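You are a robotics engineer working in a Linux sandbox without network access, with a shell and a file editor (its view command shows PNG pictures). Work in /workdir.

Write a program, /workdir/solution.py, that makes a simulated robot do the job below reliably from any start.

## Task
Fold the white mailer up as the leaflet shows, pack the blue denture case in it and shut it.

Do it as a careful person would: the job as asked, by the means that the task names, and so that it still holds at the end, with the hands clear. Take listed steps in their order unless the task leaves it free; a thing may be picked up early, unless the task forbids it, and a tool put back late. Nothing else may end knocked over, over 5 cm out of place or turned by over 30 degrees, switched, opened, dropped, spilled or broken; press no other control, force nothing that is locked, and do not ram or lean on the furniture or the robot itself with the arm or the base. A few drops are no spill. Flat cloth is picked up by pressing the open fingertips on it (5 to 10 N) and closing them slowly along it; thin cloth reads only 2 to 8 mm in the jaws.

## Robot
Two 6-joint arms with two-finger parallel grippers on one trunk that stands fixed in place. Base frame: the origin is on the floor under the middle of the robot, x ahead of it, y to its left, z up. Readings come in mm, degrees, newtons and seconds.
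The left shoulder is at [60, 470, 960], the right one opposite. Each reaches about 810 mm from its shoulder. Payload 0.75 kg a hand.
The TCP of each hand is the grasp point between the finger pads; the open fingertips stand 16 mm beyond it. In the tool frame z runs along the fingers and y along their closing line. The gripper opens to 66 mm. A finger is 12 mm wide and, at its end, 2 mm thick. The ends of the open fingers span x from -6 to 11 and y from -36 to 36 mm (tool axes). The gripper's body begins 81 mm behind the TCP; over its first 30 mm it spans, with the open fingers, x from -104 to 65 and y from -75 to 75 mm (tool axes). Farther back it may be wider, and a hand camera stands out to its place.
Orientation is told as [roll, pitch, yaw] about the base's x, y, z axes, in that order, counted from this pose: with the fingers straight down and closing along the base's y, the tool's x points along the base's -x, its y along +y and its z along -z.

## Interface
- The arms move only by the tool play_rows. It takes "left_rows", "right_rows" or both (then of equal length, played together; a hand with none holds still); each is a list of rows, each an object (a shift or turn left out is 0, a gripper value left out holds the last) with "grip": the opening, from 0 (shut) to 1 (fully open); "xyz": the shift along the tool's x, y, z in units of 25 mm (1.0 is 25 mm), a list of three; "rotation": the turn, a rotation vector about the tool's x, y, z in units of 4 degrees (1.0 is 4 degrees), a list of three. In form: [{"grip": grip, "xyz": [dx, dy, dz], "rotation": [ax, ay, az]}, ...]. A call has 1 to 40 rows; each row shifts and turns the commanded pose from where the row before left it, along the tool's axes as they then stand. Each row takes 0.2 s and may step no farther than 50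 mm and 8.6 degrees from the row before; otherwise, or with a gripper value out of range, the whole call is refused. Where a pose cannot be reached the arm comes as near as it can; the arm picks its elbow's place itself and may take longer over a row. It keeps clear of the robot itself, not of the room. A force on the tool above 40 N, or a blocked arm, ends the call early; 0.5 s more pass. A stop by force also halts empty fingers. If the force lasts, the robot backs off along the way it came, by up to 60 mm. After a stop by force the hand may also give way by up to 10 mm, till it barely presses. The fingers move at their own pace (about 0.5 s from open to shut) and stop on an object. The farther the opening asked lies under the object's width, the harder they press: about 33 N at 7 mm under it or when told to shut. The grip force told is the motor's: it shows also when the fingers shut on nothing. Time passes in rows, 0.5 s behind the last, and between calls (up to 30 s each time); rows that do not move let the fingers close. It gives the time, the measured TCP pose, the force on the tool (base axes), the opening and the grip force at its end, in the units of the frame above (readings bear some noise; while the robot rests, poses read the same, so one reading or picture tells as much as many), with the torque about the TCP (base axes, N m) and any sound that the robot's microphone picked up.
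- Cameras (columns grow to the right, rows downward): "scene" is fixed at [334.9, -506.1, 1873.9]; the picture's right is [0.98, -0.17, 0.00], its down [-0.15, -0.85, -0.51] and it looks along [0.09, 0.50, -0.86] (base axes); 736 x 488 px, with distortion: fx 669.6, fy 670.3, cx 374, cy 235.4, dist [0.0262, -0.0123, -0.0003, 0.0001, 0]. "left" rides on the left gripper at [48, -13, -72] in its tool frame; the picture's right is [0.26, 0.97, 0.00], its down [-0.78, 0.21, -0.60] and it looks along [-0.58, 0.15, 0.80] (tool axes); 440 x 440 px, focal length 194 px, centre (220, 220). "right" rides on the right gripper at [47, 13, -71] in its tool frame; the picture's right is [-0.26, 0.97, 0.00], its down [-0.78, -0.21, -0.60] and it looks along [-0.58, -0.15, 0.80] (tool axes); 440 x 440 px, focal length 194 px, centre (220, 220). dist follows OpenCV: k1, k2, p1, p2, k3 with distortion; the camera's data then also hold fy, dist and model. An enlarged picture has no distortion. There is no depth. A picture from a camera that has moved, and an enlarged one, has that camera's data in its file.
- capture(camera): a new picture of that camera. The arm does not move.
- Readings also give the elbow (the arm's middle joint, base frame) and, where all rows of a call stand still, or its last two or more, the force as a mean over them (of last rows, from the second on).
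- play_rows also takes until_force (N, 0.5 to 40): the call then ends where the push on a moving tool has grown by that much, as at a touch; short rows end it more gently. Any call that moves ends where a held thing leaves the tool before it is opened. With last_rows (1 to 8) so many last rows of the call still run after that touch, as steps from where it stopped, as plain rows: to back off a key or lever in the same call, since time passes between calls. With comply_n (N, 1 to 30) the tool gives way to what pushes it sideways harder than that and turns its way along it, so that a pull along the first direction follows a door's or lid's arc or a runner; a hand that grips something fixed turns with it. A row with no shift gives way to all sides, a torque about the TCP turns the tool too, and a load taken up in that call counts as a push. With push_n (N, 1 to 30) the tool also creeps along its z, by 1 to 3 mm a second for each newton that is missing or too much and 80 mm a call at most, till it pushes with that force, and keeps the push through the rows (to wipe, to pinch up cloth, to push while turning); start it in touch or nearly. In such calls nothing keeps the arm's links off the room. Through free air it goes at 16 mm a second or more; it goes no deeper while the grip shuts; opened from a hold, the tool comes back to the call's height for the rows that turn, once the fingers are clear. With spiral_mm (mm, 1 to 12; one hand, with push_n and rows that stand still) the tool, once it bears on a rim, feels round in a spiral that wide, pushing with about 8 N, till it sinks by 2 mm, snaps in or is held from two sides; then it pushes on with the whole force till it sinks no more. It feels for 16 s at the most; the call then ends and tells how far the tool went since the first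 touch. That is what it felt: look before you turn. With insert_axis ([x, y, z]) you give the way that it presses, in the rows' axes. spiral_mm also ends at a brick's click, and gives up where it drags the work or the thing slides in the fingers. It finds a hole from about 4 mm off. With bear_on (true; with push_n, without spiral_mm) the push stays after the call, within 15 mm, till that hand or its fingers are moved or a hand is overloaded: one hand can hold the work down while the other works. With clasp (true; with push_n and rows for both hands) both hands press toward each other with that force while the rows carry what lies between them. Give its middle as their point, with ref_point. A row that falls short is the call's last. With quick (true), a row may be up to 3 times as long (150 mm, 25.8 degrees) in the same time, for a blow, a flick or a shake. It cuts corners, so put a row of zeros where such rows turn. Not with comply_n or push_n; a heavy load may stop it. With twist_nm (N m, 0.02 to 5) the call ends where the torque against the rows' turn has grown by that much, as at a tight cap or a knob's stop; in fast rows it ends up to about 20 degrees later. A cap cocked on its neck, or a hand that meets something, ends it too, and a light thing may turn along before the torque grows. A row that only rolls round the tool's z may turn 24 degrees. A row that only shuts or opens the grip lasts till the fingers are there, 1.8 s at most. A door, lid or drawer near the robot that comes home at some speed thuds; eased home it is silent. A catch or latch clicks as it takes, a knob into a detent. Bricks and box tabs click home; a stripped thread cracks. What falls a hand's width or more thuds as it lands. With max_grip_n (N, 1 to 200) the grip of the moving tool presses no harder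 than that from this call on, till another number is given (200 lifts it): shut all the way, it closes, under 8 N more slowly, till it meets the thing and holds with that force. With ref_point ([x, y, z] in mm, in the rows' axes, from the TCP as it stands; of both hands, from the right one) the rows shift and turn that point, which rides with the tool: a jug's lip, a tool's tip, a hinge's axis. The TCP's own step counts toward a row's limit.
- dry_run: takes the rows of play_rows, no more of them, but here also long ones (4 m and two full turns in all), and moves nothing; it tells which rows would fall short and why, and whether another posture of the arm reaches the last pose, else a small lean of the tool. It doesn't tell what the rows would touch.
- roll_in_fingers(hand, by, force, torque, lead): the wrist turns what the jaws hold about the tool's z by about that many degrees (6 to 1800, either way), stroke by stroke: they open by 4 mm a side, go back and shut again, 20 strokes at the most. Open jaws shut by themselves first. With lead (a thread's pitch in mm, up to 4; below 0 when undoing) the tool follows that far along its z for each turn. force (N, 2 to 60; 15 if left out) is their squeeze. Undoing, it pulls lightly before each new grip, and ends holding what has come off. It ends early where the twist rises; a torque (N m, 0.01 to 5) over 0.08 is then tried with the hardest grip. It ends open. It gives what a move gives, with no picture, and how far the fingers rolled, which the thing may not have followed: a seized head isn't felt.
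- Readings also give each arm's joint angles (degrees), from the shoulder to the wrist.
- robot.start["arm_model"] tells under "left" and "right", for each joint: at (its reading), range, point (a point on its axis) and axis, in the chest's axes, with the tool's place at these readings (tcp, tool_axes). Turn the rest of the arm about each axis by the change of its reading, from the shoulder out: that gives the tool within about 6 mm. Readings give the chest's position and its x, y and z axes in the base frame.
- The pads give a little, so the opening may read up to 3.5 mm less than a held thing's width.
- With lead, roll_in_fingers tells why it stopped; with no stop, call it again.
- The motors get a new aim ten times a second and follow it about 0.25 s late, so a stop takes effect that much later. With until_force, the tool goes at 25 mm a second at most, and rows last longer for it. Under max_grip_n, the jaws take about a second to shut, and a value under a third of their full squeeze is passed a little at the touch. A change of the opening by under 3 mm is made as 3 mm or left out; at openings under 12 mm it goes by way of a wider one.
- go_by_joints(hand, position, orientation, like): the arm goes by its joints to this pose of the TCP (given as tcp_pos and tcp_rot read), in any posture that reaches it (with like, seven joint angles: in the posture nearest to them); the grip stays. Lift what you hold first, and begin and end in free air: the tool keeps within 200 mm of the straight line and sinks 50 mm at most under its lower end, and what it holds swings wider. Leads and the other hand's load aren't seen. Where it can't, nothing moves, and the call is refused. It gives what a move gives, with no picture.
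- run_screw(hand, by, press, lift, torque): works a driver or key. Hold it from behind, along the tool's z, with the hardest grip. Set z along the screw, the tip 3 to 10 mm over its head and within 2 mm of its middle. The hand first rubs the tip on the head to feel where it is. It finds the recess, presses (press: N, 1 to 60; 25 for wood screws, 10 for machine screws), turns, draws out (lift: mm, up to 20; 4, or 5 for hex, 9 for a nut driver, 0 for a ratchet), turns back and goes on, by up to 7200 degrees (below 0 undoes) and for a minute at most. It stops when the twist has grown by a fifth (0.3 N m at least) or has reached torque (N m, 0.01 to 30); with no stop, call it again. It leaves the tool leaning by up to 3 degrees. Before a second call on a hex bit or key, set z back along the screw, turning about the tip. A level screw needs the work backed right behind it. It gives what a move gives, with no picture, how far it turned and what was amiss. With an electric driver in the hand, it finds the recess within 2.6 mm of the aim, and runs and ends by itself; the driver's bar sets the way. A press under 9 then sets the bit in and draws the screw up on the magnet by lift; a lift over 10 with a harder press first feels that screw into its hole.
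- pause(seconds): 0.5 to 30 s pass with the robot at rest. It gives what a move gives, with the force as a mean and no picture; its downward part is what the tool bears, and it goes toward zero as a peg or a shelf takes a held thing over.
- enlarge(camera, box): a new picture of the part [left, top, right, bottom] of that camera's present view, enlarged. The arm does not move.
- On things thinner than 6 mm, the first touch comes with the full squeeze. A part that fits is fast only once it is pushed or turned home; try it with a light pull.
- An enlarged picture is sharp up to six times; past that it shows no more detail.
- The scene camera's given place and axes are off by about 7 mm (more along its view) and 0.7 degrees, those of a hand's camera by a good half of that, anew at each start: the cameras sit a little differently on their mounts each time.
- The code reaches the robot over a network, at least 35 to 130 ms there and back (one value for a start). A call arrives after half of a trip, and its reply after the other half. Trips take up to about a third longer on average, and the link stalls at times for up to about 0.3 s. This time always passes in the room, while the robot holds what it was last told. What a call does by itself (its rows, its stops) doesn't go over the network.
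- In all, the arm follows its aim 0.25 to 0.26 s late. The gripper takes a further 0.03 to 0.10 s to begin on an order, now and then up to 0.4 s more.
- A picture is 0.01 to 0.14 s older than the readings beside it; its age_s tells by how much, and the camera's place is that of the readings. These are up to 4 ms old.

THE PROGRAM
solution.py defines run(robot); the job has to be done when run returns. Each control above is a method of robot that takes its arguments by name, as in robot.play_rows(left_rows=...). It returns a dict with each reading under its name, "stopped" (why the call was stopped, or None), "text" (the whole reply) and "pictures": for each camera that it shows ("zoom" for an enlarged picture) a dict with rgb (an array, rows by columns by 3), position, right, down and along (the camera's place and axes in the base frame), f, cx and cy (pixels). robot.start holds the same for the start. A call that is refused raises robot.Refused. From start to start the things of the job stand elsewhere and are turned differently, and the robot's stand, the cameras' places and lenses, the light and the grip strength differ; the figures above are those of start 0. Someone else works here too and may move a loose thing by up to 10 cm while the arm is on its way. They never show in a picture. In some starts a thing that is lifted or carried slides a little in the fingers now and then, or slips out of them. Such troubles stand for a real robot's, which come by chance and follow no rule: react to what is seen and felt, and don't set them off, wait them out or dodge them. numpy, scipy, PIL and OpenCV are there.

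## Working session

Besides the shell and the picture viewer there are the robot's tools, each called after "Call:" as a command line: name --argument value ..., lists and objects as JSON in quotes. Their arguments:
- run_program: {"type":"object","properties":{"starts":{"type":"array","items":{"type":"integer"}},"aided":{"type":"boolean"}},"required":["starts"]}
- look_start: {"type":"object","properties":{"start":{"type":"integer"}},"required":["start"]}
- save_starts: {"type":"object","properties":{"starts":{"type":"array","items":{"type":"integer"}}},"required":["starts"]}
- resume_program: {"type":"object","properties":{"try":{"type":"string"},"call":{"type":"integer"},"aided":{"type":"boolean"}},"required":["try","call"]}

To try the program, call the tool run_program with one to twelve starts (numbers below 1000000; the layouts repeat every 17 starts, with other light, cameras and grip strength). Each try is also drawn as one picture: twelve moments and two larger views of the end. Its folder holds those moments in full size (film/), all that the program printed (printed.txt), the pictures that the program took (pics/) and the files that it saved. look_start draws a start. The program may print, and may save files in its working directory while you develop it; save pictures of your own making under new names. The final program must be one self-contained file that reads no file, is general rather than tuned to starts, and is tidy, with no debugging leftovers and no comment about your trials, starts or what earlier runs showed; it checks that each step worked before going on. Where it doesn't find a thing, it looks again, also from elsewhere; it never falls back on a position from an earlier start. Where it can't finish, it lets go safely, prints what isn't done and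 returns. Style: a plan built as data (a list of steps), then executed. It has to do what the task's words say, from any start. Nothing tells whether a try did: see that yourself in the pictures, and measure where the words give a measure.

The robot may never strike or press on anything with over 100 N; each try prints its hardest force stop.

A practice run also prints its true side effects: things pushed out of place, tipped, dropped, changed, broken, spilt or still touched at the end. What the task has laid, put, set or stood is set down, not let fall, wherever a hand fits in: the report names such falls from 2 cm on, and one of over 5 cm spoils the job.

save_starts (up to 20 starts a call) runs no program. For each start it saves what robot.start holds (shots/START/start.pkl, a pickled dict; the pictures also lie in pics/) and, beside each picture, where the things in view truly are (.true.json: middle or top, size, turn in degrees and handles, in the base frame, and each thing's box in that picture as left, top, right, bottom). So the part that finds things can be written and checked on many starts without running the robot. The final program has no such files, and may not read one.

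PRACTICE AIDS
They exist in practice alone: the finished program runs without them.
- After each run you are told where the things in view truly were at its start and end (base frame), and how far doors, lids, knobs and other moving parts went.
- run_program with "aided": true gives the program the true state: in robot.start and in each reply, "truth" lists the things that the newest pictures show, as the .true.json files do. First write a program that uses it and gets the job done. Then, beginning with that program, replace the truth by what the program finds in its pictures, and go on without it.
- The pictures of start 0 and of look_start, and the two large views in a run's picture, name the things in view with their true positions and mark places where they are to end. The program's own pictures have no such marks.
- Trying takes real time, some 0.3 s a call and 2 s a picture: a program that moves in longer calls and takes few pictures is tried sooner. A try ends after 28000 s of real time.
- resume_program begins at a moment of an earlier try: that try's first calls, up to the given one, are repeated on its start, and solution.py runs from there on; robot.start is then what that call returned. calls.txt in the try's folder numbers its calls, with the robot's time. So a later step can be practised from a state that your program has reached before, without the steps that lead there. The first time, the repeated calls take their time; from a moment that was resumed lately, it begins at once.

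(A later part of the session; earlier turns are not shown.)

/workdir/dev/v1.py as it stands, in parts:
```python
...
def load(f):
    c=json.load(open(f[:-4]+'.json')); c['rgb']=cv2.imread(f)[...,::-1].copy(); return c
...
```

```bash
cd /workdir && cat src/i_plan.py dev/har.py dev/pp.sh dev/all.py; ls runs | tail -20
```

```text
# ---------------------------------------------------------------- getting to know the bench

def park_arms(bench):
    """Each arm gets the resting place from which it hides the least of the bench."""
    for hand, arm in bench.rig.arms.items():
        swings = (25, 10, -10, -30, -50) if hand == "right" else (25, 10, 0)
        options = [np.r_[arm.side * swing, arm.home[1:]] for swing in swings]
        arm.home = options[np.argmin([bench.eyes.hidden_share(hand, q, BENCH_HEIGHT) + 0.01 * k for k, q in enumerate(options)])]
        bench.rig.jump(hand, arm.home)


def calibrate(bench, count):
    """Each hand looks at the flat blank from many sides; that tells how its joints and its camera truly stand."""
    eyes, rig = bench.eyes, bench.rig
    lie = eyes.find_blank()
    for hand in HANDS:
        for _ in range(3):
            sights = []
            for q in eyes.viewpoints(hand, eyes.lies[lie], count, len(eyes.sights)):
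                rig.sweep(hand, q, 0)
                sights.append(Sight(hand, rig.arms[hand].reading, eyes.hand_view(hand), lie))
                eyes.measure(sights[-1])
            bench.rest(hand)
            sights, lie = [sight for sight in sights if sight.blank is not None], eyes.find_blank()
            eyes.sights += [sight for sight in sights if sight.lie == lie]
            if sum(sight.lie == lie and sight.hand == hand for sight in eyes.sights) >= 0.6 * count:
                break
        else:
            raise Failure(f"the {hand} hand's camera does not find the mailer")
    if eyes.adjust() > 2.0:
        raise Failure("the cameras do not agree")
    eyes.place_scene()
    bench.box = eyes.lies[lie]


def locate_case(bench):
    """Finds the case on the bench: with the scene camera, or else with the hands' cameras from here and there."""
    eyes, height = bench.eyes, bench.box[2, 3]
    case, miss = find_case(eyes.overview(), height)
    if case is not None:
        case, miss = find_case(eyes.close_up(place(case, CASE_HULL), 70.0), height)
    if miss < 2.5:
        bench.case = case
        return
    for hand, swing in (("right", 35), ("right", 12), ("right", 58), ("left", -35), ("left", -12)):
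        bench.rig.sweep(hand, np.array([swing, 5.0, 85.0, 0.0, 85.0, 0.0]), 66)
        found = bench.see_case(hand)
        bench.rest(hand)
        if found:
            return
    raise Failure("the case is not to be seen")


def survey(bench):
    eyes = bench.eyes
    for sight in eyes.sights:
        sight.view.frame = eyes.lies[sight.lie] @ inverse(sight.blank)
    locate_case(bench)
    scene = eyes.overview()
    edge = find_bench_edge([sight.view for sight in eyes.sights] + [scene], bench.box)
    if edge is None:
        raise Failure("the bench's edge is not to be seen")
    bench.room = Room(scene, edge, bench.box, bench.case)


# ---------------------------------------------------------------- checking the steps

def case_is_clear(bench):
    bench.look()
    locate_case(bench)
    return bench.room.gap(bench.room.work_zone(bench.box), bench.case, CASE_RING) > 6


def overhangs(bench):
    bench.look()
    off = inverse(bench.room.overhang) @ bench.box
    return abs(off[0, 3]) < 18 and abs(off[1, 3]) < 7 and abs(bearing(off[:, 0])) < 4.5


def is_at_work(bench):
    bench.look(["front", "back"])
    far, turned = gap(bench.box, bench.room.work)
    return far < 14 and turned < 6


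def folded(least, *creases):
    def check(bench, *_):
        bench.look(creases)
        return all(bench.angles[crease] > least for crease in creases)
    return check


def case_in_box(bench):
    """Looks into the box from above with the left hand's camera."""
    bench.look()
    bench.travel("left", bench.at((-15, -75, 135), attitude(75, 12, 0)), 66)
    case, miss = find_case(bench.eyes.hand_view("left"), bench.box[2, 3] + CARD)
    bench.rest("left")
    bench.case = case if miss < 6 and np.abs(place(inverse(bench.box), case[:3, 3])[:2]).max() < 45 else None
    return bench.case is not None


def is_packed(bench):
    if bench.case is None and case_in_box(bench):
        return True
    bench.look(["back", "lid", "tuck"])
    locate_case(bench)
    return False


def lies_along(bench):
    if bench.case is None and not case_in_box(bench):
        raise Failure("the case is not in the box")
    extent = place(inverse(bench.box) @ bench.case, CASE_RING)
    return np.abs(extent[:, 0]).max() < 55 and np.abs(extent[:, 1] - 3.5).max() < 37


# ---------------------------------------------------------------- the plan

@dataclass
class Step:
    """Something to do until its check holds; a step with no check is done once it has run through."""
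    name: str
    act: object
    check: object = None
    arguments: tuple = ()
    tries: int = 3


PLAN = [
    Step("park the arms", park_arms),
    Step("calibrate on the flat mailer", calibrate, None, (11,)),
    Step("survey the bench", survey),
    Step("slide the case out of the way", clear_case, case_is_clear, tries=4),
    Step("slide the mailer to the bench's edge", lambda bench: slide_blank(bench, bench.room.overhang), overhangs, tries=8),
    Step("calibrate at the place of work", calibrate, None, (6,)),
    Step("fold the front wall up", fold_front, folded(70, "front")),
    Step("raise the back wall", raise_back, folded(30, "back")),
    Step("fold the back wall up", fold_back, folded(72, "back")),
    Step("set the mailer between the hands", carry_to_work, is_at_work),
    Step("fold the left ears in", fold_ears, folded(72, "left back ear", "left front ear"), ("left",)),
    Step("fold the right ears in", fold_ears, folded(72, "right back ear", "right front ear"), ("right",)),
    Step("roll the left wall over its ears", fold_side, folded(78, *side_creases("left")), ("left",)),
    Step("roll the right wall over its ears", fold_side, folded(78, *side_creases("right")), ("right",)),
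    Step("fold the tuck", fold_tuck, folded(52, "tuck")),
    Step("pack the case", pack_case, is_packed, tries=7),
    Step("turn the case along the box", turn_case, lies_along),
    Step("fold the left wing", fold_wing, folded(70, "left wing"), ("left",)),
    Step("fold the right wing", fold_wing, folded(70, "right wing"), ("right",)),
    Step("shut the lid", shut_lid, folded(85, "lid")),
]


def let_go(bench):
    """Opens the fingers, draws the hands back the way they point, and takes them to rest."""
    for hand, arm in bench.rig.arms.items():
        try:
            if hand in bench.busy:
                tool = arm.tool
                bench.rig.move(hand, Way(tool), Way(tool, opening=min(66, arm.width + 22)), Way(tool), max_grip_n=200)
                bench.withdraw(hand, [60 * bench.backward(tool), 75 * bench.backward(tool) + (0, 0, 40)], rest=False)
            bench.rest(hand)
        except (Failure, bench.rig.robot.Refused):
            continue
    bench.busy.clear()


def carry_out(bench, step):
    """Does a step, and again where it has not worked; gives None or what went wrong last."""
    trouble = None
    for attempt in range(step.tries + 1):
        try:
            if step.check and step.check(bench):
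                return None
            if attempt < step.tries:
                step.act(bench, *step.arguments)
                if not step.check:
                    return None
                trouble = "it did not hold"
        except (Failure, bench.rig.robot.Refused) as error:
            trouble = str(error)
            print(f"{step.name}: {trouble}")
            let_go(bench)
    return trouble


def run(robot):
    bench = Bench(robot)
    for index, step in enumerate(PLAN):
        trouble = carry_out(bench, step)
        if trouble:
            print(f"Stopped ({trouble}). Not done: " + "; ".join(rest.name for rest in PLAN[index:]) + ".")
            return
    print("The mailer is folded, packed and shut.")


# ================= development harness
import pickle,time,inspect,base64,zlib,traceback,copy
np.set_printoptions(precision=1,suppress=True,linewidth=220)
USE_TRUTH=True; RESUME=None; STOP=None; AFTER=None
def key(n): return n.replace('white mailer ','').replace('wall top','top').replace(' wall','').replace('lid wing','wing').replace(' flap','')
def short(n): return ''.join(w[0] for w in n.split()) if ' ' in n else n
class Logged:
    def __init__(s,r):
        s._r=r; s.start=r.start; s.Refused=r.Refused; s.log=[]; s.n=0; s.last=r.start; s.truth={}; s.looks=[]; s.shown={}; s.b=None; s.G=None; s.events=[]; s._t(r.start)
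    def _t(s,r):
        for t in r.get('truth',[]): s.truth[key(t['name'])]=t
    def state(s):
        d={short(k):round(t['now']) for k,t in s.truth.items() if 'now' in t}
        for k,n in(('white mailer','M'),('blue denture case','C')):
            if k in s.truth: t=s.truth[k]; d[n]=tuple(round(v) for v in(*t['centre'],t['yaw'],t['tilt']))
        return d
    def __getattr__(s,name):
        f=getattr(s._r,name)
        def call(**kw):
            r=f(**kw); s.n+=1; s._t(r)
            if 'left_tcp_pos' in r: s.last=r
            fr=[x for x in inspect.stack(0)[1:] if x.function not in('<lambda>','<genexpr>','play','take','call')]; fr=fr[:[x.function for x in fr].index('carry_out')] if any(x.function=='carry_out' for x in fr) else fr[:2]
            fr=[x for x in fr if x.function not in('act','move','dev_close','dev_track','close_up','follow_together','sweep','dev_cal')]; where='<'.join(x.function for x in fr[:2])
            s.log.append(dict(n=s.n,name=name,kw=kw,where=where,reply={k:v for k,v in r.items() if k!='pictures'}))
            extra=[l for l in r['text'].split('\n') if l and not l.startswith(('time_s','left_','right_','chest','left joints','right joints','stops so far'))]
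            if name in('capture','enlarge') or extra and 'as much as was asked' in extra[0]: extra=''
            d=s.state(); ch=' '.join(f'{k}={v}'.replace(' ','') for k,v in d.items() if s.shown.get(k)!=v); s.shown=d; arms=''
            if s.b is not None and s.b.box is not None and name=='play_rows':
                iB=inverse(s.b.box)
                for h in s.b.busy:
                    a=copy.copy(s.b.rig.arms[h]); a.read(r); arms+=f" {h[0]}:e{iB[:3,:3]@-a.miss()} F{(iB[:3,:3]@a.force).round()} w{a.width:.0f}"
            print(f'[{s.n}] {s.last["time_s"]:.0f}s {name[:4]} {where}{arms} {ch}',*(['>>',extra] if extra else []))
            if extra: s.events.append(f'{s.n}:{extra[0][:50]}')
            return r
        return call
def true_box(L):
    m=L.truth['white mailer']; return level(*m['centre'][:2],740.,m['yaw'])
real_track=getattr(Eyes,'track',None); real_cal=calibrate; real_close=Eyes.close_up
def dev_close(self,*a):
    v=real_close(self,*a); self.last_view=(self.rig.robot.n,v); return v
Eyes.close_up=dev_close
def dev_track(self,box,angles,creases):
    L=self.rig.robot; t0=time.process_time()
    if real_track: got=real_track(self,box,angles,creases)
    else: got=None; self.close_up(box_points(box,angles))
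    n,v=self.last_view; true=None
    if 'white mailer' in L.truth: true=(L.G@true_box(L),{**angles,**{k:t['now'] for k,t in L.truth.items() if k in angles and 'now' in t}})
    L.looks.append(dict(n=n,frame=v.frame,box=box,angles=dict(angles),creases=creases,arms={h:(a.joints,a.width) for h,a in self.rig.arms.items()},true=true,got=got,busy=set(L.b.busy),where=L.log[-1]['where'],tilt=L.truth.get('white mailer',{}).get('tilt'),case=L.truth.get('blue denture case')))
    if got and true:
        D=inverse(true[0])@got[0]; print('    track err',D[:2,3],round(bearing(D[:,0]),1),{short(k):round(got[1][k]-true[1][k]) for k in angles if k in creases or abs(got[1][k]-true[1][k])>10},round(time.process_time()-t0,1))
    elif got: print('    track',got[0][:2,3],round(bearing(got[0][:,0]),1),{short(k):round(got[1][k]) for k in creases})
    return true if USE_TRUTH else got
Eyes.track=dev_track
def dev_cal(b,count):
    real_cal(b,count); L=b.rig.robot
    if 'white mailer' in L.truth: L.G=b.box@inverse(true_box(L))
    print('   cal',len(b.eyes.sights),len(b.eyes.lies),b.box[:3,3],round(bearing(b.box[:,0]),1),*[a.offsets for a in b.rig.arms.values()])
for s_ in PLAN:
    if s_.act is real_cal: s_.act=dev_cal
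def snapshot(b):
    L=b.rig.robot; e=copy.copy(b.eyes); e.rig=None; e.last_view=None; e.__dict__.pop('recent',None)
    def slim(v): v=copy.copy(v); v.rgb=v.grey=None; return v
    e.scene=slim(e.scene); e.lenses={h:slim(v) for h,v in e.lenses.items()}; e.sights=[]; e.scene_views=[]
    R=copy.copy(b.room)
    if R: R.chart=copy.copy(R.chart); R.chart.rgb=R.chart.light=R.chart.slope=None; R.free=R.free.round(); R.known=R.known.round()
    def plain(o):
        if isinstance(o,(View,Chart,Room,Eyes,Arm)): return ('OBJ',type(o).__name__,{k:plain(v) for k,v in vars(o).items()})
        if isinstance(o,dict): return {k:plain(v) for k,v in o.items()}
        return o
    return zlib.compress(pickle.dumps(plain(dict(eyes=e,room=R,arms=b.rig.arms,box=b.box,case=b.case,angles=b.angles,G=getattr(L,'G',None),n=L.n,truth=L.truth))))
def restore(L,blob):
    def rich(o):
        if isinstance(o,tuple) and len(o)==3 and isinstance(o[0],str) and o[0]=='OBJ':
            x=globals()[o[1]].__new__(globals()[o[1]]); x.__dict__.update({k:rich(v) for k,v in o[2].items()}); return x
        if isinstance(o,dict): return {k:rich(v) for k,v in o.items()}
        return o
    S=rich(pickle.loads(zlib.decompress(base64.b64decode(blob)))); b=Bench.__new__(Bench); b.rig=Rig.__new__(Rig); b.rig.robot=L; b.rig.arms=S['arms']; b.eyes=S['eyes']; b.eyes.rig=b.rig
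    b.room,b.box,b.case,b.angles,b.busy=S['room'],S['box'],S['case'],dict(S['angles']),set(); L.G=S['G']; L.n=S['n']; L.truth={**S['truth'],**L.truth}; return b
def run(robot):
    L=Logged(robot); snaps={}; done=[]; first=0; t0=time.process_time()
    try:
        if RESUME: first=RESUME[0]; b=restore(L,RESUME[1])
        else: b=Bench(L)
        L.b=b
        for k,step in list(enumerate(PLAN))[first:STOP]:
            snaps[k]=(L.n,snapshot(b)); n0=L.n; print(f'==== {k} {step.name} at call {L.n}'); count=[0]
            def act(*a,f=step.act): count[0]+=1; return f(*a)
            trouble=carry_out(b,Step(step.name,act,step.check,step.arguments,step.tries)); done.append(f'{k}@{n0}'+(f'x{count[0]}' if count[0]!=1 else ''))
            if k==2 and b.room: print('   room',b.room.overhang[:2,3],round(bearing(b.room.overhang[:,0]),1),b.room.work[:2,3])
            if trouble: done.append('FAILED '+step.name+': '+trouble); break
        else:
            snaps[k+1]=(L.n,snapshot(b))
            if AFTER: AFTER(b)
    except Exception: traceback.print_exc(); done.append('CRASH '+traceback.format_exc()[-400:])
    finally:
        pickle.dump(dict(log=L.log,looks=L.looks,snaps=snaps),open('log.pkl','wb'))
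        print(' '*2500); print(*done,'| calls',L.n,'t',round(L.last['time_s']),'cpu',round(time.process_time()-t0),'|',*[e for e in L.events if 'click' not in e][-6:])
#!/bin/bash
# pp.sh RUN firststep laststep : compact log
d=$(ls -d runs/$1* | head -1)
sed -n "/==== $2 /,/==== $(( ${3:-$2} + 1 )) /p" $d/printed.txt | grep -v -E "^ *$|settle<| enla | capt |rest[^=]*$|travel[^=]*$|approach[^=]*$" | sed -E 's/ [0-9]+s (play|paus) / /; s/  +/ /g; s/\[ /[/g; s/\. / /g; s/\.\]/]/g; s/ w0//g' | ( [ -n "$4" ] && sed -E "s/ $4:e\[[^]]*\] F\[[^]]*\]( w[0-9]+)?//" || cat ) | cut -c1-200
import glob,sys,pickle,json,time
for f in sorted(glob.glob('/workdir/src/[a-y]*.py')): exec(compile(open(f).read(),f,'exec'))
np.set_printoptions(precision=1,suppress=True,linewidth=200)
def loadpic(f):
    c=json.load(open(f[:-4]+'.json')); c['rgb']=cv2.imread(f)[...,::-1].copy(); return c
def shot_truth(i):
    T={}
    for f in glob.glob(f'/workdir/shots/{i}/pics/*.true.json'):
        for t in json.load(open(f))['things']: T[t['name']]=t
    return T
def shot_view(i): return View(pickle.load(open(f'/workdir/shots/{i}/start.pkl','rb'))['pictures']['scene'])
def tile(ims,cols,out='/workdir/pics/t.png'):
    ims=list(ims)+[ims[0]*0]*(-len(ims)%cols); cv2.imwrite(out,np.vstack([np.hstack(ims[k:k+cols]) for k in range(0,len(ims),cols)]))
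def gam(rgb,g=.7): return (255*np.clip(rgb/255.,0,1)**g).astype(np.uint8)[...,::-1].copy()
def yaw_of_(B): return np.degrees(np.arctan2(B[1,0],B[0,0]))
040_start10
041_start10
042_start10
043_start10
044_start10
045_start10
046_start10
047_start10
048_start10
049_start0
049_start12
049_start14
049_start15
049_start16
049_start8
050_start0
050_start16
051_start16
052_start0
052_start16
```

```bash
cd /workdir && dev/pp.sh 052_start0 12 12 r | head -90; ls runs/052_start0/ runs/052_start0/film runs/052_start0/pics | head -150 | tr '\n' ' '
```

```text
==== 12 roll the left wall over its ears at call 332
[340] grip<fold_side 
[341] grip<fold_side front=78 M=(393,53,742,-80,0)
[342] fold_side front=88 M=(393,54,742,-80,1)
[343] bear<fold_side M=(392,53,741,-80,0)
[344] travel<approach M=(392,53,742,-80,0)
[348] nudge_back<fold_side l:e[0.1 0 0.4] F[2 5 -1] back=92
[349] withdraw<nudge_back l:e[-0.8 1.6 0.2] F[2 4 -2] back=82
[350] bear<fold_side front=89 M=(392,55,743,-80,1)
[351] carry<fold_side front=91 back=81 ro=8 rt=3 ri=2 M=(397,53,772,-82,15)
[352] travel<fold_side M=(396,53,772,-82,16)
[353] fold_side l:e[-0.1 -0.9 0.8] F[-1 -2 2] M=(396,53,771,-82,15)
[357] carry<fold_side l:e[-1.1 1 0.4] F[0 0 -4] lo=15 lt=8 li=7 front=87 back=80 ro=1 rt=1 ri=1 M=(397,52,744,-82,2)
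[358] bear<fold_side l:e[-1.5 1.5 0.5] F[-1 -1 -3] lo=14 M=(398,50,742,-81,0)
[360] follow<fold_side l:e[-2.3 1.1 -0.9] F[-1 -1 -3] lo=28 lt=10 li=9 front=86 M=(398,49,742,-81,0)
[361] follow<fold_side l:e[-0.1 2 0.7] F[-1 0 -2] lo=54 front=88 M=(397,50,742,-81,1)
[362] follow<fold_side l:e[0.3 -0.7 -0.2] F[-3 -2 -0] lo=82 lt=7 li=6 front=87 M=(397,50,742,-80,0)
[363] follow<fold_side l:e[0 -0 -2.3] F[-2 1 -2] lo=91 lt=19 li=12 lbe=91
[364] follow<fold_side l:e[4.5 1.9 4.9] F[-3 -0 2] w49 lo=90 lt=42 li=13 lbe=90 M=(397,50,741,-80,0)
[365] follow<fold_side l:e[0.1 0.8 1.4] F[-3 -0 4] w66 lt=64 li=19
[366] follow<fold_side l:e[-1.7 0.6 0.3] F[-3 -2 3] w66 lt=67 li=45 back=81
[367] follow<fold_side l:e[-2.1 0.5 -1.3] F[-3 -2 4] w63 lt=70 li=68
[368] follow<fold_side l:e[-1.3 0.7 -0.2] F[-3 -0 1] w43 li=89 back=82
[369] follow<fold_side l:e[-0.3 0.8 -0.1] F[-2 -2 2] w36 lo=89 lfe=89 li=95 lbe=89 M=(397,50,742,-80,0)
[370] follow<fold_side l:e[-0.5 0.6 -0.1] F[-1 -2 2] w36 
[371] fold_side l:e[-0.9 -0.7 -0.1] F[-5 -4 6] w8 lo=90 lfe=90 li=110 lbe=90 M=(396,50,741,-80,0)
[372] fold_side l:e[-0.8 -0.8 -0.1] F[-5 -4 6] w9 
[373] fold_side l:e[-0.8 -2.1 -3.2] F[2 3 20] w9 lt=71 li=109
[374] fold_side l:e[-0.8 2.7 -2.6] F[-0 -1 1] w30 lo=89 lfe=89 lt=64 li=104 lbe=89 M=(396,50,742,-80,0)
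[375] withdraw<fold_side l:e[-1.3 4.9 -1.8] F[4 2 -2] w30 lo=51 lt=40 li=62 lbe=87 M=(395,51,742,-79,0)
[377] approach<press_top l:e[-2.6 1 -1.5] F[-2 -2 2] lo=52 lt=44 li=71
[381] lean<press_top l:e[1.6 -1 3.5] F[-2 -2 7] lt=45 li=74 lbe=89 M=(395,51,741,-79,0)
[382] lean<press_top l:e[2.4 -0.7 3.3] F[2 0 14] lo=53 lt=42 li=77 lbe=91
[383] lean<press_top l:e[2.8 -0.9 2.7] F[2 3 19] lo=54 lt=38 li=82 lbe=92
[384] withdraw<leave_top l:e[0.8 0.6 0.6] F[3 2 -2] lo=51 lt=40 li=62 lbe=89 M=(395,51,742,-79,0)
[386] ungrip<fold_side front=81 M=(395,51,741,-80,0)
[387] withdraw<ungrip 
[396] grip<fold_side 
[397] grip<fold_side front=80 back=81 M=(395,51,742,-80,0)
[398] fold_side front=88 M=(394,51,742,-80,0)
[399] bear<fold_side front=89 M=(394,51,741,-80,0)
[400] travel<approach M=(394,51,742,-80,0)
[405] nudge_back<fold_side l:e[0 0.4 -1.2] F[2 5 -2] back=91
[406] withdraw<nudge_back l:e[-0.2 2.9 -1.2] F[2 4 -2] back=82
[407] bear<fold_side M=(394,54,743,-80,1)
[408] carry<fold_side front=91 back=81 ro=8 rt=3 ri=2 M=(399,49,771,-82,15)
[409] travel<fold_side front=92 M=(398,49,771,-82,15)
[410] fold_side l:e[-0.2 -1.5 0.8] F[-2 -3 1] 
[413] carry<fold_side l:e[0.4 -0.8 -0.2] F[0 3 -3] front=88 back=80 ro=1 rt=1 ri=1 M=(393,51,743,-81,1)
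[414] bear<fold_side l:e[0.4 -0.9 -0.1] F[0 3 -4] M=(394,51,742,-80,0)
[416] follow<fold_side l:e[1.5 -1.3 1 ] F[0 -0 -2] 
[417] follow<fold_side l:e[1.1 -0.6 -0.7] F[0 0 -2] 
[418] follow<fold_side l:e[1 -0.4 0.6] F[-3 -1 2] 
[419] follow<fold_side l:e[1.4 -1.1 -1.3] F[-0 1 -2] 
[420] follow<fold_side l:e[2.3 2.7 2.9] F[-1 -1 2] w49 lo=50 lt=42 li=66
[421] follow<fold_side l:e[-4.2 0.1 -1.8] F[-3 -4 2] w66 lo=27 lt=52 li=85 M=(394,51,741,-80,0)
[422] follow<fold_side l:e[-4.8 2.4 -1.6] F[-4 -2 3] w66 lo=14 lfe=86 lt=61 li=87
[423] follow<fold_side l:e[-2.3 4.7 -0 ] F[-4 -0 2] w63 lo=5 lfe=88 li=95 M=(394,51,742,-80,0)
[424] follow<fold_side l:e[-1.4 2.6 1.2] F[-4 -0 3] w42 lo=8 lt=66 li=110 M=(394,51,741,-80,0)
[425] follow<fold_side l:e[0.3 1 0.6] F[-4 -1 3] w36 lo=9 lt=67 li=115 M=(394,51,742,-80,0)
[426] follow<fold_side l:e[0.8 0.1 0.4] F[-1 -0 3] w36 li=116
[427] fold_side l:e[0.7 -0.3 0.7] F[-2 -1 3] w2 lo=22 lfe=91 lt=65 li=113 M=(394,51,741,-80,0)
[428] fold_side l:e[1.4 -0.5 0.3] F[-1 -0 3] w2 lo=23 lfe=92
[429] fold_side l:e[-0.7 -3.9 -1.3] F[-1 3 23] w2 lo=22 lfe=90 li=118 front=93 M=(392,51,741,-79,0)
[430] fold_side l:e[8.4 -5.7 0.8] F[0 -3 1] w30 lo=2 lfe=91 lt=52 li=128 front=88 lid=0 M=(391,53,742,-78,0)
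[431] withdraw<fold_side l:e[-0.3 -0.9 -0.3] F[4 1 -1] w30 lo=17 lt=40 li=72
[437] lean<press_top l:e[-4.7 -1.7 -6.1] F[-2 -1 1] 
[438] lean<press_top l:e[-6.5 -4.7 -12.3] F[1 0 2] lo=13 li=74
[439] lean<press_top l:e[-7.1 -4.5 -13.5] F[-1 1 7] lo=12 lfe=90 M=(391,53,741,-78,0)
[440] lean<press_top l:e[-7.2 -4.4 -13.7] F[-2 -0 6] 
[441] lean<press_top l:e[-7.2 -4.4 -13.7] F[-1 -0 5] 
[442] withdraw<leave_top l:e[-0.4 1.1 0.5] F[3 2 -3] lo=17 li=72 M=(391,53,742,-78,0)
[444] ungrip<fold_side front=81 M=(392,53,741,-78,0)
[445] withdraw<ungrip 
[454] grip<fold_side 
[455] grip<fold_side M=(392,54,742,-78,0)
[456] fold_side front=88 back=79 M=(392,54,742,-78,1)
[457] bear<fold_side front=89 M=(392,53,742,-78,0)
[463] nudge_back<fold_side l:e[0.1 -0.1 1.3] F[2 4 -0] back=92
[464] withdraw<nudge_back l:e[0.4 0.7 0.9] F[2 3 -2] back=82
[465] bear<fold_side M=(393,55,742,-78,1)
[466] carry<fold_side lo=18 li=71 front=85 back=79 M=(398,45,751,-77,10)
[467] travel<fold_side front=88 back=78 M=(396,44,751,-78,10)
[468] fold_side l:e[0.7 -0.3 0.9] F[-2 -2 2] 
[472] carry<fold_side l:e[-0.3 0.2 -0.3] F[0 1 1] front=89 M=(397,56,741,-79,0)
[473] bear<fold_side l:e[-0.4 0.1 -0.4] F[1 1 2] front=88 M=(397,56,742,-79,0)
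[475] follow<fold_side l:e[2.3 -0.2 0.5] F[0 -0 -2] 
[476] follow<fold_side l:e[-0.9 -0.3 -0.6] F[-0 0 -3] 
[477] follow<fold_side l:e[-0.3 0.4 0.1] F[-3 -2 0] front=87
[478] follow<fold_side l:e[0.6 -0.7 -0.5] F[0 0 -3] M=(397,57,742,-79,0)
runs/052_start0/: calls.txt film film.png log.pkl pics printed.txt solution.py  runs/052_start0/film: 00_0s.png 01_43s.png 02_80s.png 03_115s.png 04_143s.png 05_200s.png 06_281s.png 07_386s.png 08_537s.png 09_632s.png 10_740s.png 11_841s.png  runs/052_start0/pics: 000_left.json 000_left.png 000_right.json 000_right.png 000_scene.json 000_scene.png 003_scene.json 003_scene.png 004_zoom.json 004_zoom.png 007_left.json 007_left.png 009_left.json 009_left.png 012_left.json 012_left.png 014_left.json 014_left.png 017_left.json 017_left.png 019_left.json 019_left.png 022_left.json 022_left.png 024_left.json 024_left.png 027_left.json 027_left.png 029_left.json 029_left.png 032_left.json 032_left.png 035_scene.json 035_scene.png 036_zoom.json 036_zoom.png 040_right.json 040_right.png 042_right.json 042_right.png 045_right.json 045_right.png 048_right.json 048_right.png 051_right.json 051_right.png 053_right.json 053_right.png 056_right.json 056_right.png 059_right.json 059_right.png 061_right.json 061_right.png 064_right.json 064_right.png 066_right.json 066_right.png 069_scene.json 069_scene.png 070_zoom.json 070_zoom.png 071_scene.json 071_scene.png 072_zoom.json 072_zoom.png 073_scene.json 073_scene.png 074_zoom.json 074_zoom.png 075_scene.json 075_scene.png 076_zoom.json 076_zoom.png 077_zoom.json 077_zoom.png 079_zoom.json 079_zoom.png 100_zoom.json 100_zoom.png 101_scene.json 101_scene.png 102_zoom.json 102_zoom.png 104_left.json 104_left.png 107_left.json 107_left.png 109_left.json 109_left.png 113_left.json 113_left.png 116_left.json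 116_left.png 118_left.json 118_left.png 120_scene.json 120_scene.png 121_zoom.json 121_zoom.png 123_right.json 123_right.png 126_right.json 126_right.png 128_right.json 128_right.png 131_right.json 131_right.png 133_right.json 133_right.png 135_right.json 135_right.png 138_scene.json 138_scene.png 139_zoom.json 139_zoom.png 140_zoom.json 140_zoom.png 142_zoom.json 142_zoom.png 168_zoom.json 168_zoom.png 169_zoom.json 169_zoom.png 172_zoom.json 172_zoom.png 
```

```bash
cd /workdir && dev/pp.sh 052_start16 12 12 r | head -60; cat src/f_room.py
```

```text
==== 12 roll the left wall over its ears at call 364
[372] grip<fold_side 
[373] grip<fold_side front=77 M=(394,57,742,-79,0)
[374] fold_side front=88 back=65 M=(395,56,742,-79,0)
[375] bear<fold_side 
[381] nudge_back<fold_side l:e[0 -2.6 -0.3] F[3 6 -2] lw=7 front=89 lid=2 back=93 M=(395,56,742,-79,1)
[382] withdraw<nudge_back l:e[1.7 -5.2 -0 ] F[2 4 -0] lw=4 front=88 lid=1 back=82 M=(395,56,742,-79,0)
[383] bear<fold_side M=(395,57,742,-79,0)
[384] carry<fold_side ri=2 rt=3 ro=8 front=91 rbe=88 back=81 M=(398,56,771,-80,15)
[386] fold_side l:e[-1 -3.6 -2.4] F[-2 -2 1] M=(398,56,770,-80,15)
[390] carry<fold_side l:e[0.2 -0.8 1.8] F[-0 0 1] ri=1 rt=1 ro=1 front=88 lt=8 li=7 lo=17 M=(397,57,743,-80,1)
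[391] bear<fold_side l:e[0.5 -0.6 1.7] F[-1 -0 0] front=86 lt=9 li=8 lo=18 M=(398,57,742,-80,0)
[393] follow<fold_side l:e[-0.4 -0.2 -0.1] F[-1 1 -3] lo=31 M=(397,57,742,-80,0)
[394] follow<fold_side l:e[-0.5 -0.4 -0.7] F[-2 1 -3] front=89 lo=55 M=(397,57,744,-79,3)
[395] follow<fold_side l:e[-0 -0.8 0.1] F[-4 -2 1] front=86 back=80 lt=8 li=7 lo=82 M=(397,57,742,-79,0)
[396] follow<fold_side l:e[-1.8 0.2 0.1] F[-3 -0 -1] lbe=91 lt=16 li=12 lo=91
[397] follow<fold_side l:e[4.4 2.7 5.9] F[-1 1 3] w50 lbe=92 lt=41 lfe=94 li=13 M=(397,57,741,-79,0)
[398] follow<fold_side l:e[-0.9 1.2 0.1] F[-2 -1 4] w66 front=85 lbe=90 lt=64 lfe=92 li=19 lo=90
[399] follow<fold_side l:e[-2.8 0.9 -1.3] F[-3 -1 4] w66 back=81 lt=68 li=46
[400] follow<fold_side l:e[-1.7 0.8 -0.1] F[-3 -1 3] w63 lt=71 li=64
[401] follow<fold_side l:e[-1.9 -0 1.1] F[-2 -1 2] w43 back=82 lt=72 li=86 M=(397,57,742,-79,0)
[402] follow<fold_side l:e[-0.7 -1 0.2] F[-2 -1 1] w36 lbe=89 li=94
[403] follow<fold_side l:e[0.1 -0.7 0.2] F[-0 -2 2] w36 lfe=89 li=93 lo=89
[404] fold_side l:e[-1 -1 0.6] F[-1 -1 -1] w9 lbe=90 lt=70 lfe=90 li=110 lo=90
[405] fold_side l:e[-1 -1.4 0.5] F[-1 -1 0] w9 
[406] fold_side l:e[-0.6 -1.6 4.8] F[-3 -1 30] w9 lt=71 li=109 M=(397,57,741,-79,0)
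[407] fold_side l:e[-2 2.7 -1 ] F[0 0 0] w30 lbe=89 li=108 M=(397,57,742,-79,0)
[408] withdraw<fold_side l:e[-1.6 0.5 -0.9] F[2 -0 -2] w30 
[412] lean<press_top l:e[1.1 -2 -2.4] F[-3 -2 6] lbe=90 M=(396,57,741,-79,0)
[413] lean<press_top l:e[1.3 -2.1 -3.5] F[-2 0 12] lbe=89 lt=77 li=102
[414] lean<press_top l:e[1.4 -2.2 -3.9] F[0 2 16] lbe=90 lt=81 lfe=89 li=98 >> ['heard: click']
[415] withdraw<leave_top l:e[1.3 -0.9 -1.3] F[2 1 -3] front=88 lbe=89 back=88 M=(396,57,743,-79,2)
[416] rest<withdraw M=(396,57,743,-78,2)
[417] ungrip<fold_side M=(396,57,741,-78,0)
[418] withdraw<ungrip 
==== 13 roll the right wall over its ears at call 420


# ---------------------------------------------------------------- making room on the bench

EDGE_INSET = 70.0  # the floor's middle lies this far in when the front wall overhangs the edge
WORK_INSET, WORK_YAW = 84.0, -80.0
CASE_RING = CASE_HULL[24:48:2] * (1, 1, 0)
BLANK_RING = RIM[::6]
DRAG_SPOTS = [(0, -20), (0, 80), (0, 175), (0, 228)] + [(s * x, y) for s in (-1, 1)
                                                        for x, y in ((105, 10), (165, 0), (45, 140), (88, 160), (98, 75))]


def between(a, b, count=8):
    return [blend(a, b, k / count) for k in range(count + 1)]


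def touching(point, axes, opening=0.0):
    """The tool pose in which the lowest edge of the fingertips rests on a level surface at a point."""
    low = ((finger_edges(0, opening, np.zeros(1)) - TIP) @ axes.T)[:, 2].min()
    return pose(axes, point - low * UP - axes @ TIP)


def best_pressing(hand, spots, turns, floor, tall=None):
    """The roomiest way for a hand to press along a row of spots while it turns with them: the room, and the tools."""
    best, radial = (-np.inf, None), bearing(spots[len(spots) // 2] - SHOULDER[hand]) - np.mean(turns)
    for lean in (22, 34, 45, 53):
        for swing in (0, -25, 25, -50, 50):
            tools = [touching(spot, attitude(radial + swing + turned, lean, 0)) for spot, turned in zip(spots, turns)]
            postures = [easy_posture(hand, tool) for tool in tools]
            if all(q is not None for q in postures):
                least = min(room(hand, q, floor) for q in postures)
                if tall is not None:
                    least = min(least, min(hand_gap(tool, tall) for tool in tools) - 8)
                best = max(best, (min(least, 14) - 0.02 * (abs(swing) + lean), tools), key=lambda b: b[0])
        if best[0] > 11:
            break
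    return best


class Room:
    """Where the bench ends and what else stands on it, and from that where the work is to be done."""

    def __init__(self, scene, edge, blank, case):
        self.edge, self.height = edge, edge[2, 3]
        self.chart = chart = Chart(scene, self.height, 4.0)
        own = blank_cover(chart, [blank]).astype(np.uint8)
        shaded = np.vstack([CASE_HULL, CASE_HULL * (1.5, 1.35, 0)])
        cv2.fillConvexPoly(own, cv2.convexHull(chart.indices(
            scene.on_plane(scene.pixels(place(case, shaded)), self.height))), 1)
        steep = np.linalg.norm(cv2.GaussianBlur(chart.slope, (0, 0), 0.8), axis=2) > 0.05
        things = steep & (clearance(chart, own > 0) > 9) & (self.inset(chart.points) > 15) & (chart.cells[..., 0] > 270)
        self.free = clearance(chart, things & (clearance(chart, ~chart.seen) > 9))
        self.known = np.minimum(self.free, clearance(chart, ~chart.seen))
        self.overhang = max((edge @ level(along, EDGE_INSET, 0, 0) for along in np.arange(-900.0, 900.0, 5.0)),
                            key=lambda at: min(self.gap(self.free, at, BLANK_RING), 22) - 0.3 * abs(at[0, 3] - 370))
        self.work = level(*MIDDLE, self.height, WORK_YAW)
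        self.work[:3, 3] += edge[:3, 1] * max(0.0, WORK_INSET - self.inset(self.work[:3, 3]))

    def inset(self, points):
        return place(inverse(self.edge), points)[..., 1]

    def gap(self, distances, at, ring):
        return self.chart.at(distances, place(at, ring)).min()

    def crowding(self, distances, route, ring, wanted):
        """How much a thing that is slid along a route comes nearer to others than is wanted."""
        poses = [at for a, b in zip(route, route[1:]) for at in between(a, b)[1:]]
        return np.mean([max(0.0, wanted - self.gap(distances, at, ring)) ** 2 for at in poses])

    def route(self, distances, start, goal, ring, wanted):
        """Poses by which a thing is slid to a goal, round what is in its way."""
        chance, half = np.random.default_rng(0), blend(start, goal, 0.5)
        routes = [[start, goal]]
        if self.crowding(distances, routes[0], ring, wanted) > 4:
            routes += [[start, slid(half, chance.normal(0, (60, 60, 2 + gap(start, goal)[1] / 3))), goal] for _ in range(150)]

        def cost(route):
            length = sum(np.dot(gap(a, b), (1, 2)) for a, b in zip(route, route[1:]))
            off_bench = max(0.0, 60 - min(self.inset(at[:3, 3]) for at in route))
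            return length + 8 * self.crowding(distances, route, ring, wanted) + 20 * off_bench

        return min(routes, key=cost)

    def blank_route(self, blank, goal):
        return self.route(self.free, blank, goal, BLANK_RING, 14)

    def work_zone(self, blank):
        """Distances from all that the blank and the fingers will sweep over."""
        route = self.blank_route(blank, self.overhang)
        swept = blank_cover(self.chart, [at for a, b in zip(route, route[1:]) for at in between(a, b)])
        flat = [name for name in PANELS if name.endswith(("floor", "outer", "top", "inner"))]
        swept |= blank_cover(self.chart, between(self.overhang, self.work) + [slid(self.work, (90, 0, 0))], flat)
        return clearance(self.chart, swept)

    def case_stroke(self, start, goal, tall=None, hands=HANDS):
        """The hand that best slides the case from one pose to another: the room, the hand and its tools."""
        poses = between(start, goal, 2)
        spots = [at[:3, 3] + CASE_HEIGHT * UP for at in poses]
        turns = [wrap(bearing(at[:, 0]) - bearing(start[:, 0])) for at in poses]
        return max(((*best_pressing(hand, spots, turns, self.height + CASE_HEIGHT + 3, tall), hand) for hand in hands),
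                   key=lambda option: option[0])

    def case_places(self, case, distances, turns=(0, -15, 15, -30, 30)):
        """Poses near by where the case would stand free, each with its room and the effort of getting there."""
        near = (distances > 28) & (self.inset(self.chart.points) > 45) & (self.chart.cells[..., 0] > 300)
        for point in self.chart.points[::2, ::2][near[::2, ::2]]:
            far = np.linalg.norm(point - case[:3, 3])
            for turned in (t for t in turns if abs(t) < 0.3 * far + 1 and far < 330):
                at = pose(case[:3, :3] @ turn_z(turned), point)
                yield at, self.gap(distances, at, CASE_RING), far + abs(turned)

    def case_parking(self, case, blank):
        """Where to slide the case so that it is out of the way and can be fetched later; None if it may stay."""
        zone = self.work_zone(blank)
        if self.gap(zone, case, CASE_RING) > 9:
            return None
        now = np.minimum(self.free, clearance(self.chart, blank_cover(self.chart, [blank])))
        box = box_points(self.work, {"front": 85, "back": 85})
        places = sorted(((effort + 9 * max(0.0, 20 - spare), at) for at, spare, effort in
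                         self.case_places(case, np.minimum(zone, self.known)) if spare > 4), key=lambda p: p[0])
        options = []
        for cost, at in places[:400:2]:
            cost += 4 * self.crowding(now, [case, at], CASE_RING, 10)
            if not options or cost < min(options, key=lambda o: o[0])[0]:
                least = min(self.case_stroke(case, at)[0], self.case_stroke(at, at, box, ("right",))[0])
                options += [(cost + 25 * max(0.0, 6 - least), at)] * bool(least > 0)
        if not options:
            raise Failure("there is no free place for the case")
        return min(options, key=lambda o: o[0])[1]

    def blank_stroke(self, blank, goal):
        """A stroke of both hands that takes the blank toward a goal: its end, and each hand's spot and tools."""
        for share in (1.0, 0.7, 0.5, 0.33, 0.2):
            poses = between(blank, blend(blank, goal, share), 4)
            tracks = {spot: np.array([place(at, (*spot, CARD)) for at in poses]) for spot in DRAG_SPOTS}
            tracks = {spot: track for spot, track in tracks.items() if self.inset(track).min() > 25}
            ways = {hand: {spot: best_pressing(hand, track, np.zeros(5), self.height + 15) for spot, track in tracks.items()}
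                    for hand in HANDS}
            pairs = [(min(ways["left"][a][0], ways["right"][b][0], ((tracks[a] - tracks[b])[:, 1].min() - 110) / 4)
                      + 0.01 * np.linalg.norm(np.subtract(a, b)), a, b) for a in tracks for b in tracks]
            if pairs and max(pairs)[0] > 6:
                spots = dict(zip(HANDS, max(pairs)[1:]))
                return poses[-1], {hand: (spot, ways[hand][spot][1][0][:3, :3]) for hand, spot in spots.items()}
        raise Failure("the hands cannot reach the blank")
```

```bash
cd /workdir; grep -n "side" runs/047_start10/printed.txt | cut -c1-220 | head -90
```

```text
(no output)
```

```bash
cd /workdir && dev/pp.sh 052_start16 13 13 l | head -50
```

```text
==== 13 roll the right wall over its ears at call 420
[428] grip<fold_side 
[429] grip<fold_side M=(395,56,742,-78,0)
[430] fold_side front=89 M=(394,56,742,-79,0)
[431] carry<fold_side M=(397,61,766,-77,15)
[432] travel<fold_side M=(396,61,767,-77,16)
[433] fold_side r:e[0.5 -1 3.4] F[2 -3 2] 
[437] carry<fold_side r:e[0.6 1.5 1.2] F[-0 5 -2] ri=8 rt=9 ro=15 front=90 M=(397,59,742,-77,1)
[438] bear<fold_side r:e[0.4 1.7 1.1] F[-1 4 -3] 
[440] follow<fold_side r:e[1.5 1.5 -0.3] F[1 -0 -3] ro=29
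[441] follow<fold_side r:e[0.3 1.2 2.8] F[1 1 -2] ro=55 M=(397,59,743,-77,2)
[442] follow<fold_side r:e[-0.7 -2.3 0.5] F[4 -5 1] ri=6 rt=7 ro=81 rbe=89
[443] follow<fold_side r:e[0.4 2.9 0.8] F[-1 6 -1] ri=12 rt=16 ro=90 rbe=90 M=(397,59,743,-78,1)
[444] follow<fold_side r:e[-4.3 -1.4 1.1] F[-1 1 3] w50 ri=13 rt=46 front=89 M=(397,59,742,-78,1)
[445] follow<fold_side r:e[-0.3 -0.9 -1.7] F[3 -4 2] w66 ri=12 rt=74 M=(397,59,742,-78,0)
[446] follow<fold_side r:e[2.3 -0.4 -1.6] F[3 -5 3] w66 rt=98 ro=88 rbe=89 M=(397,58,741,-78,0)
[447] follow<fold_side r:e[1.8 0.9 1.5] F[1 -5 3] w63 ri=31 rt=99
[448] follow<fold_side r:e[3.8 3.7 1.1] F[3 -4 2] w43 rfe=89 ri=61 rt=98 ro=89
[449] follow<fold_side r:e[-1.3 2.3 3.3] F[1 -3 4] w36 M=(396,57,741,-78,0)
[450] follow<fold_side r:e[-1.6 2.5 3.2] F[-1 -1 4] w36 
[451] fold_side r:e[1.4 3.2 3.6] F[5 -4 4] w9 rfe=90 ri=109 rt=71 ro=90 rbe=90
[452] fold_side r:e[1.6 3 3.1] F[3 -3 6] w9 
[453] fold_side r:e[1.6 3 7.5] F[1 4 25] w9 ri=104 rt=76
[454] fold_side r:e[-1 1.2 1.9] F[2 -3 1] w30 rfe=89 ri=101 rt=78 rbe=89 M=(396,57,742,-78,0)
[455] withdraw<fold_side r:e[1.2 2.2 1.5] F[-4 5 -2] w30 ri=100 rt=79
[460] lean<press_top r:e[-0.3 -1.1 -2.8] F[3 -1 8] rfe=90 ri=97 rt=82 rbe=90 M=(396,57,741,-78,0) >> ['heard: click']
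[461] lean<press_top r:e[-0.1 -1.5 -4.5] F[2 0 13] rfe=89 ri=84 rt=95 rbe=89 M=(396,57,741,-79,0)
[462] lean<press_top r:e[-0.3 -1.8 -4.6] F[-0 5 17] rbe=90 M=(396,57,742,-79,0)
[463] withdraw<leave_top r:e[-0.6 2 -0 ] F[-2 4 -3] rbe=89 back=89
[465] ungrip<fold_side lid=0 M=(396,56,742,-79,0)
[466] withdraw<ungrip 
==== 14 fold the tuck at call 468
```

```bash
cd /workdir && for r in 052_start0 052_start16 047_start10; do echo $r; grep -E "back=|====" runs/$r/printed.txt | sed -E 's/^(\[[0-9]+\]) ([0-9]+s) [a-z_]+ ([^ ]+).*(back=[0-9-]+).*/\1 \2 \3 \4/' | cut -c1-60 | awk '/==== (8|9|10|11|12) /{p=1} /==== 13/{p=0} p' | head -50 | tr '\n' ';' ; echo; done; python3 - <<'P'
import pickle
for r,ns in (('052_start0',range(369,376)),('052_start16',list(range(403,409))+list(range(450,456)))):
    L=pickle.load(open(f'runs/{r}/log.pkl','rb'))['log']
    for e in L:
        if e['n'] in ns: q=e['reply']; print(r,e['n'],q['time_s'],q['left_grasp_force'],q['left_grip_width'],q['right_grasp_force'],q['right_grip_width'],q['left_tcp_pos'][2],q['right_tcp_pos'][2])
P
```

```text
052_start0
==== 8 fold the back wall up at call 179;[193] 360s follow<fold_back back=56;[194] 362s follow<fold_back back=78;[195] 363s follow<fold_back back=101;[196] 365s follow<fold_back back=125;[197] 367s follow<fold_back back=138;[198] 367s follow<fold_back back=139;[199] 382s wait<fold_back back=140;[200] 386s fold_back back=82;==== 9 set the mailer between the hands at call 205;[214] 408s grip<hold_front back=80;==== 10 fold the left ears in at call 220;[238] 440s follow<fold_ear back=85;[240] 442s follow<fold_ear back=87;[242] 444s follow<fold_ear back=85;[243] 445s follow<fold_ear back=78;[244] 446s follow<fold_ear back=73;[245] 447s follow<fold_ear back=69;[246] 448s follow<fold_ear back=67;====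 11 fold the right ears in at call 276;[293] 531s follow<fold_ear back=68;[294] 532s follow<fold_ear back=77;[295] 533s follow<fold_ear back=80;[296] 534s follow<fold_ear back=82;[297] 535s follow<fold_ear back=85;[299] 537s follow<fold_ear back=75;[300] 538s follow<fold_ear back=72;[301] 539s follow<fold_ear back=67;[302] 540s follow<fold_ear back=64;==== 12 roll the left wall over its ears at call 332;[348] 620s nudge_back<fold_side back=92;[349] 622s withdraw<nudge_back back=82;[351] 624s carry<fold_side back=81;[357] 632s carry<fold_side back=80;[366] 643s follow<fold_side back=81;[368] 646s follow<fold_side back=82;[397] 689s grip<fold_side back=81;[405] 700s nudge_back<fold_side back=91;[406] 701s withdraw<nudge_back back=82;[408] 703s carry<fold_side back=81;[413] 710s carry<fold_side back=80;[456] 770s fold_side back=79;[463] 780s nudge_back<fold_side back=92;[464] 781s withdraw<nudge_back back=82;[466] 783s carry<fold_side back=79;[467] 786s travel<fold_side back=78;
052_start16
==== 8 fold the back wall up at call 219;[226] 427s press<fold_back back=46;[232] 438s follow<fold_back back=62;[233] 440s follow<fold_back back=86;[234] 441s follow<fold_back back=108;[235] 443s follow<fold_back back=134;[236] 444s follow<fold_back back=138;[237] 445s follow<fold_back back=139;[238] 460s wait<fold_back back=140;[239] 464s fold_back back=82;==== 9 set the mailer between the hands at call 244;[253] 485s grip<hold_front back=81;[255] 488s carry<carry_to_work back=80;==== 10 fold the left ears in at call 259;[274] 515s follow<fold_ear back=84;[276] 517s follow<fold_ear back=86;[277] 518s follow<fold_ear back=88;[278] 519s follow<fold_ear back=84;[279] 520s follow<fold_ear back=77;[280] 521s follow<fold_ear back=73;[281] 522s follow<fold_ear back=70;[282] 523s follow<fold_ear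 back=68;==== 11 fold the right ears in at call 310;[326] 604s follow<fold_ear back=79;[327] 605s follow<fold_ear back=81;[328] 606s follow<fold_ear back=84;[331] 609s follow<fold_ear back=76;[332] 610s follow<fold_ear back=71;[333] 611s follow<fold_ear back=68;[334] 612s follow<fold_ear back=64;==== 12 roll the left wall over its ears at call 364;[374] 685s fold_side back=65;[381] 694s nudge_back<fold_side back=93;[382] 696s withdraw<nudge_back back=82;[384] 698s carry<fold_side back=81;[395] 712s follow<fold_side back=80;[399] 718s follow<fold_side back=81;[401] 720s follow<fold_side back=82;[415] 740s withdraw<leave_top back=88;
047_start10

052_start0 369 646.9 0.6 36.0 33.1 2.4 766.1 788.5
052_start0 370 647.7 0.6 36.0 32.5 2.4 766.1 788.5
052_start0 371 649.0 32.8 8.4 33.0 2.2 766.3 788.4
052_start0 372 650.2 18.1 8.6 32.8 2.2 766.3 788.4
052_start0 373 651.8 18.1 9.0 32.4 2.2 758.5 788.4
052_start0 374 653.4 0.3 29.8 33.2 2.2 758.7 788.3
052_start0 375 654.7 0.0 29.6 33.1 2.2 836.7 788.3
052_start16 403 722.1 0.5 36.0 23.5 2.7 768.4 792.8
052_start16 404 723.5 22.8 8.7 22.8 2.7 768.8 792.7
052_start16 405 724.7 23.6 8.7 23.1 2.7 768.8 792.7
052_start16 406 726.3 23.1 8.7 22.9 2.7 768.2 792.5
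052_start16 407 727.9 0.1 29.7 22.8 2.7 762.2 792.7
052_start16 408 729.3 0.1 29.7 23.0 2.7 839.7 792.6
052_start16 450 791.0 22.9 2.4 1.2 36.0 790.8 769.5
052_start16 451 792.3 23.0 2.4 22.7 8.7 790.8 769.9
052_start16 452 793.5 23.2 2.4 22.6 8.7 790.8 769.9
052_start16 453 795.3 22.4 2.4 22.7 9.0 790.7 768.9
052_start16 454 797.1 23.5 2.4 0.1 30.0 790.8 763.1
052_start16 455 798.5 22.9 2.4 0.2 30.0 790.8 840.2
```

```bash
cd /workdir && dev/pp.sh 052_start16 8 8 r | head -30;  dev/pp.sh 052_start16 10 10 r | head -50
```

```text
==== 8 fold the back wall up at call 219
[226] press<fold_back ro=0 back=46 M=(369,20,742,-43,0)
[232] follow<fold_back l:e[-2.5 -7.1 -0.1] F[2 2 -2] lid=2 back=62
[233] follow<fold_back l:e[-2.2 -4.2 -1.5] F[3 2 -3] lid=4 back=86 M=(369,20,744,-43,1)
[234] follow<fold_back l:e[-0.6 1.5 -0.6] F[-1 2 -2] back=108 M=(369,20,742,-43,0)
[235] follow<fold_back l:e[0.3 1.3 -1.3] F[-4 2 3] rbe=0 lid=5 back=134
[236] follow<fold_back l:e[1 2.9 0.4] F[-5 2 4] rbe=-2 lbe=-2 lid=13 back=138 M=(369,20,741,-43,0)
[237] follow<fold_back l:e[1.3 2.1 -1.4] F[-4 3 4] rbe=-5 lbe=-5 back=139 M=(369,20,742,-43,0)
[238] wait<fold_back rbe=-7 lbe=-7 lid=11 back=140
[239] fold_back l:e[-1.3 -1.2 -1.2] F[-2 -1 2] rbe=-1 lbe=-1 lid=1 back=82
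[240] withdraw<fold_back l:e[1.9 -2.2 -3 ] F[3 0 -2] 
[242] withdraw<unpress M=(370,20,741,-42,0)
==== 9 set the mailer between the hands at call 244
==== 10 fold the left ears in at call 259
[265] grip<hold_front 
[266] grip<hold_front front=78 M=(391,53,742,-80,0)
[267] bear<fold_ears 
[273] follow<fold_ear l:e[1.2 0.8 0 ] F[2 4 -2] lbe=3
[274] follow<fold_ear l:e[1.5 0.1 1 ] F[1 5 -4] front=79 lbe=15 back=84 M=(391,53,742,-80,1)
[275] follow<fold_ear l:e[0.8 1.9 0.1] F[1 4 -3] lbe=28
[276] follow<fold_ear l:e[0.5 2.6 1 ] F[-0 5 -3] front=80 lbe=43 back=86 M=(391,53,743,-80,2)
[277] follow<fold_ear l:e[0.2 -1.2 0.4] F[0 3 -3] front=79 lbe=67 back=88 M=(391,53,743,-80,1)
[278] follow<fold_ear l:e[2 -0.8 2.5] F[-0 3 -3] front=78 lbe=90 back=84 M=(391,53,742,-80,0)
[279] follow<fold_ear l:e[0.4 1.1 0.2] F[-3 -2 1] lbe=104 back=77
[280] follow<fold_ear l:e[-1.2 2.5 0.7] F[-2 -3 2] lbe=117 back=73
[281] follow<fold_ear l:e[-1.9 3 0.9] F[-4 -2 3] lbe=132 back=70 M=(391,53,741,-80,0)
[282] follow<fold_ear l:e[-3 4 -1.6] F[-1 -2 2] lbe=149 back=68
[283] follow<fold_ear l:e[-0.4 1.4 -1.9] F[-2 -1 1] lbe=147
[284] wait<fold_ear lbe=148 M=(391,54,741,-80,0)
[285] fold_ear<fold_ears l:e[1.8 2 -0.1] F[3 2 -3] lbe=88 M=(391,54,742,-80,0)
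[286] withdraw<fold_ear l:e[2 0.9 1 ] F[1 4 -2] 
[292] follow<fold_ear l:e[2.2 0.3 1.5] F[-0 -1 -2] lfe=3
[293] follow<fold_ear l:e[0.4 1.7 1.7] F[-2 -4 3] lfe=19 M=(391,54,741,-80,0)
[294] follow<fold_ear l:e[0.1 -0.1 0 ] F[-2 -4 2] lfe=34 M=(391,54,742,-80,0)
[295] follow<fold_ear l:e[-1.4 0.5 -0.4] F[-2 -3 2] lfe=50
[296] follow<fold_ear l:e[-0.6 0.1 0.2] F[-2 -2 1] lfe=67
[297] follow<fold_ear l:e[-1.1 1.1 1 ] F[-3 -2 2] lfe=83
[298] follow<fold_ear l:e[1.7 -0.7 1.4] F[-3 -2 1] lfe=103
[299] follow<fold_ear l:e[1.4 -4.3 0.5] F[-3 -1 1] lfe=122
[300] follow<fold_ear l:e[1 -2.4 -0.5] F[-4 -0 2] lfe=138
[301] follow<fold_ear l:e[-0.2 -2.2 -0 ] F[-3 -2 2] lfe=154
[302] follow<fold_ear l:e[1.2 -2.2 0.2] F[-2 -1 1] 
[303] wait<fold_ear 
[304] fold_ear<fold_ears l:e[0.8 3.7 1.5] F[2 2 -2] lfe=92
[305] withdraw<fold_ear l:e[-1.6 5.1 1.9] F[2 2 -3] 
[307] ungrip<fold_ears M=(391,54,741,-80,0)
[308] withdraw<ungrip 
==== 11 fold the right ears in at call 310
```

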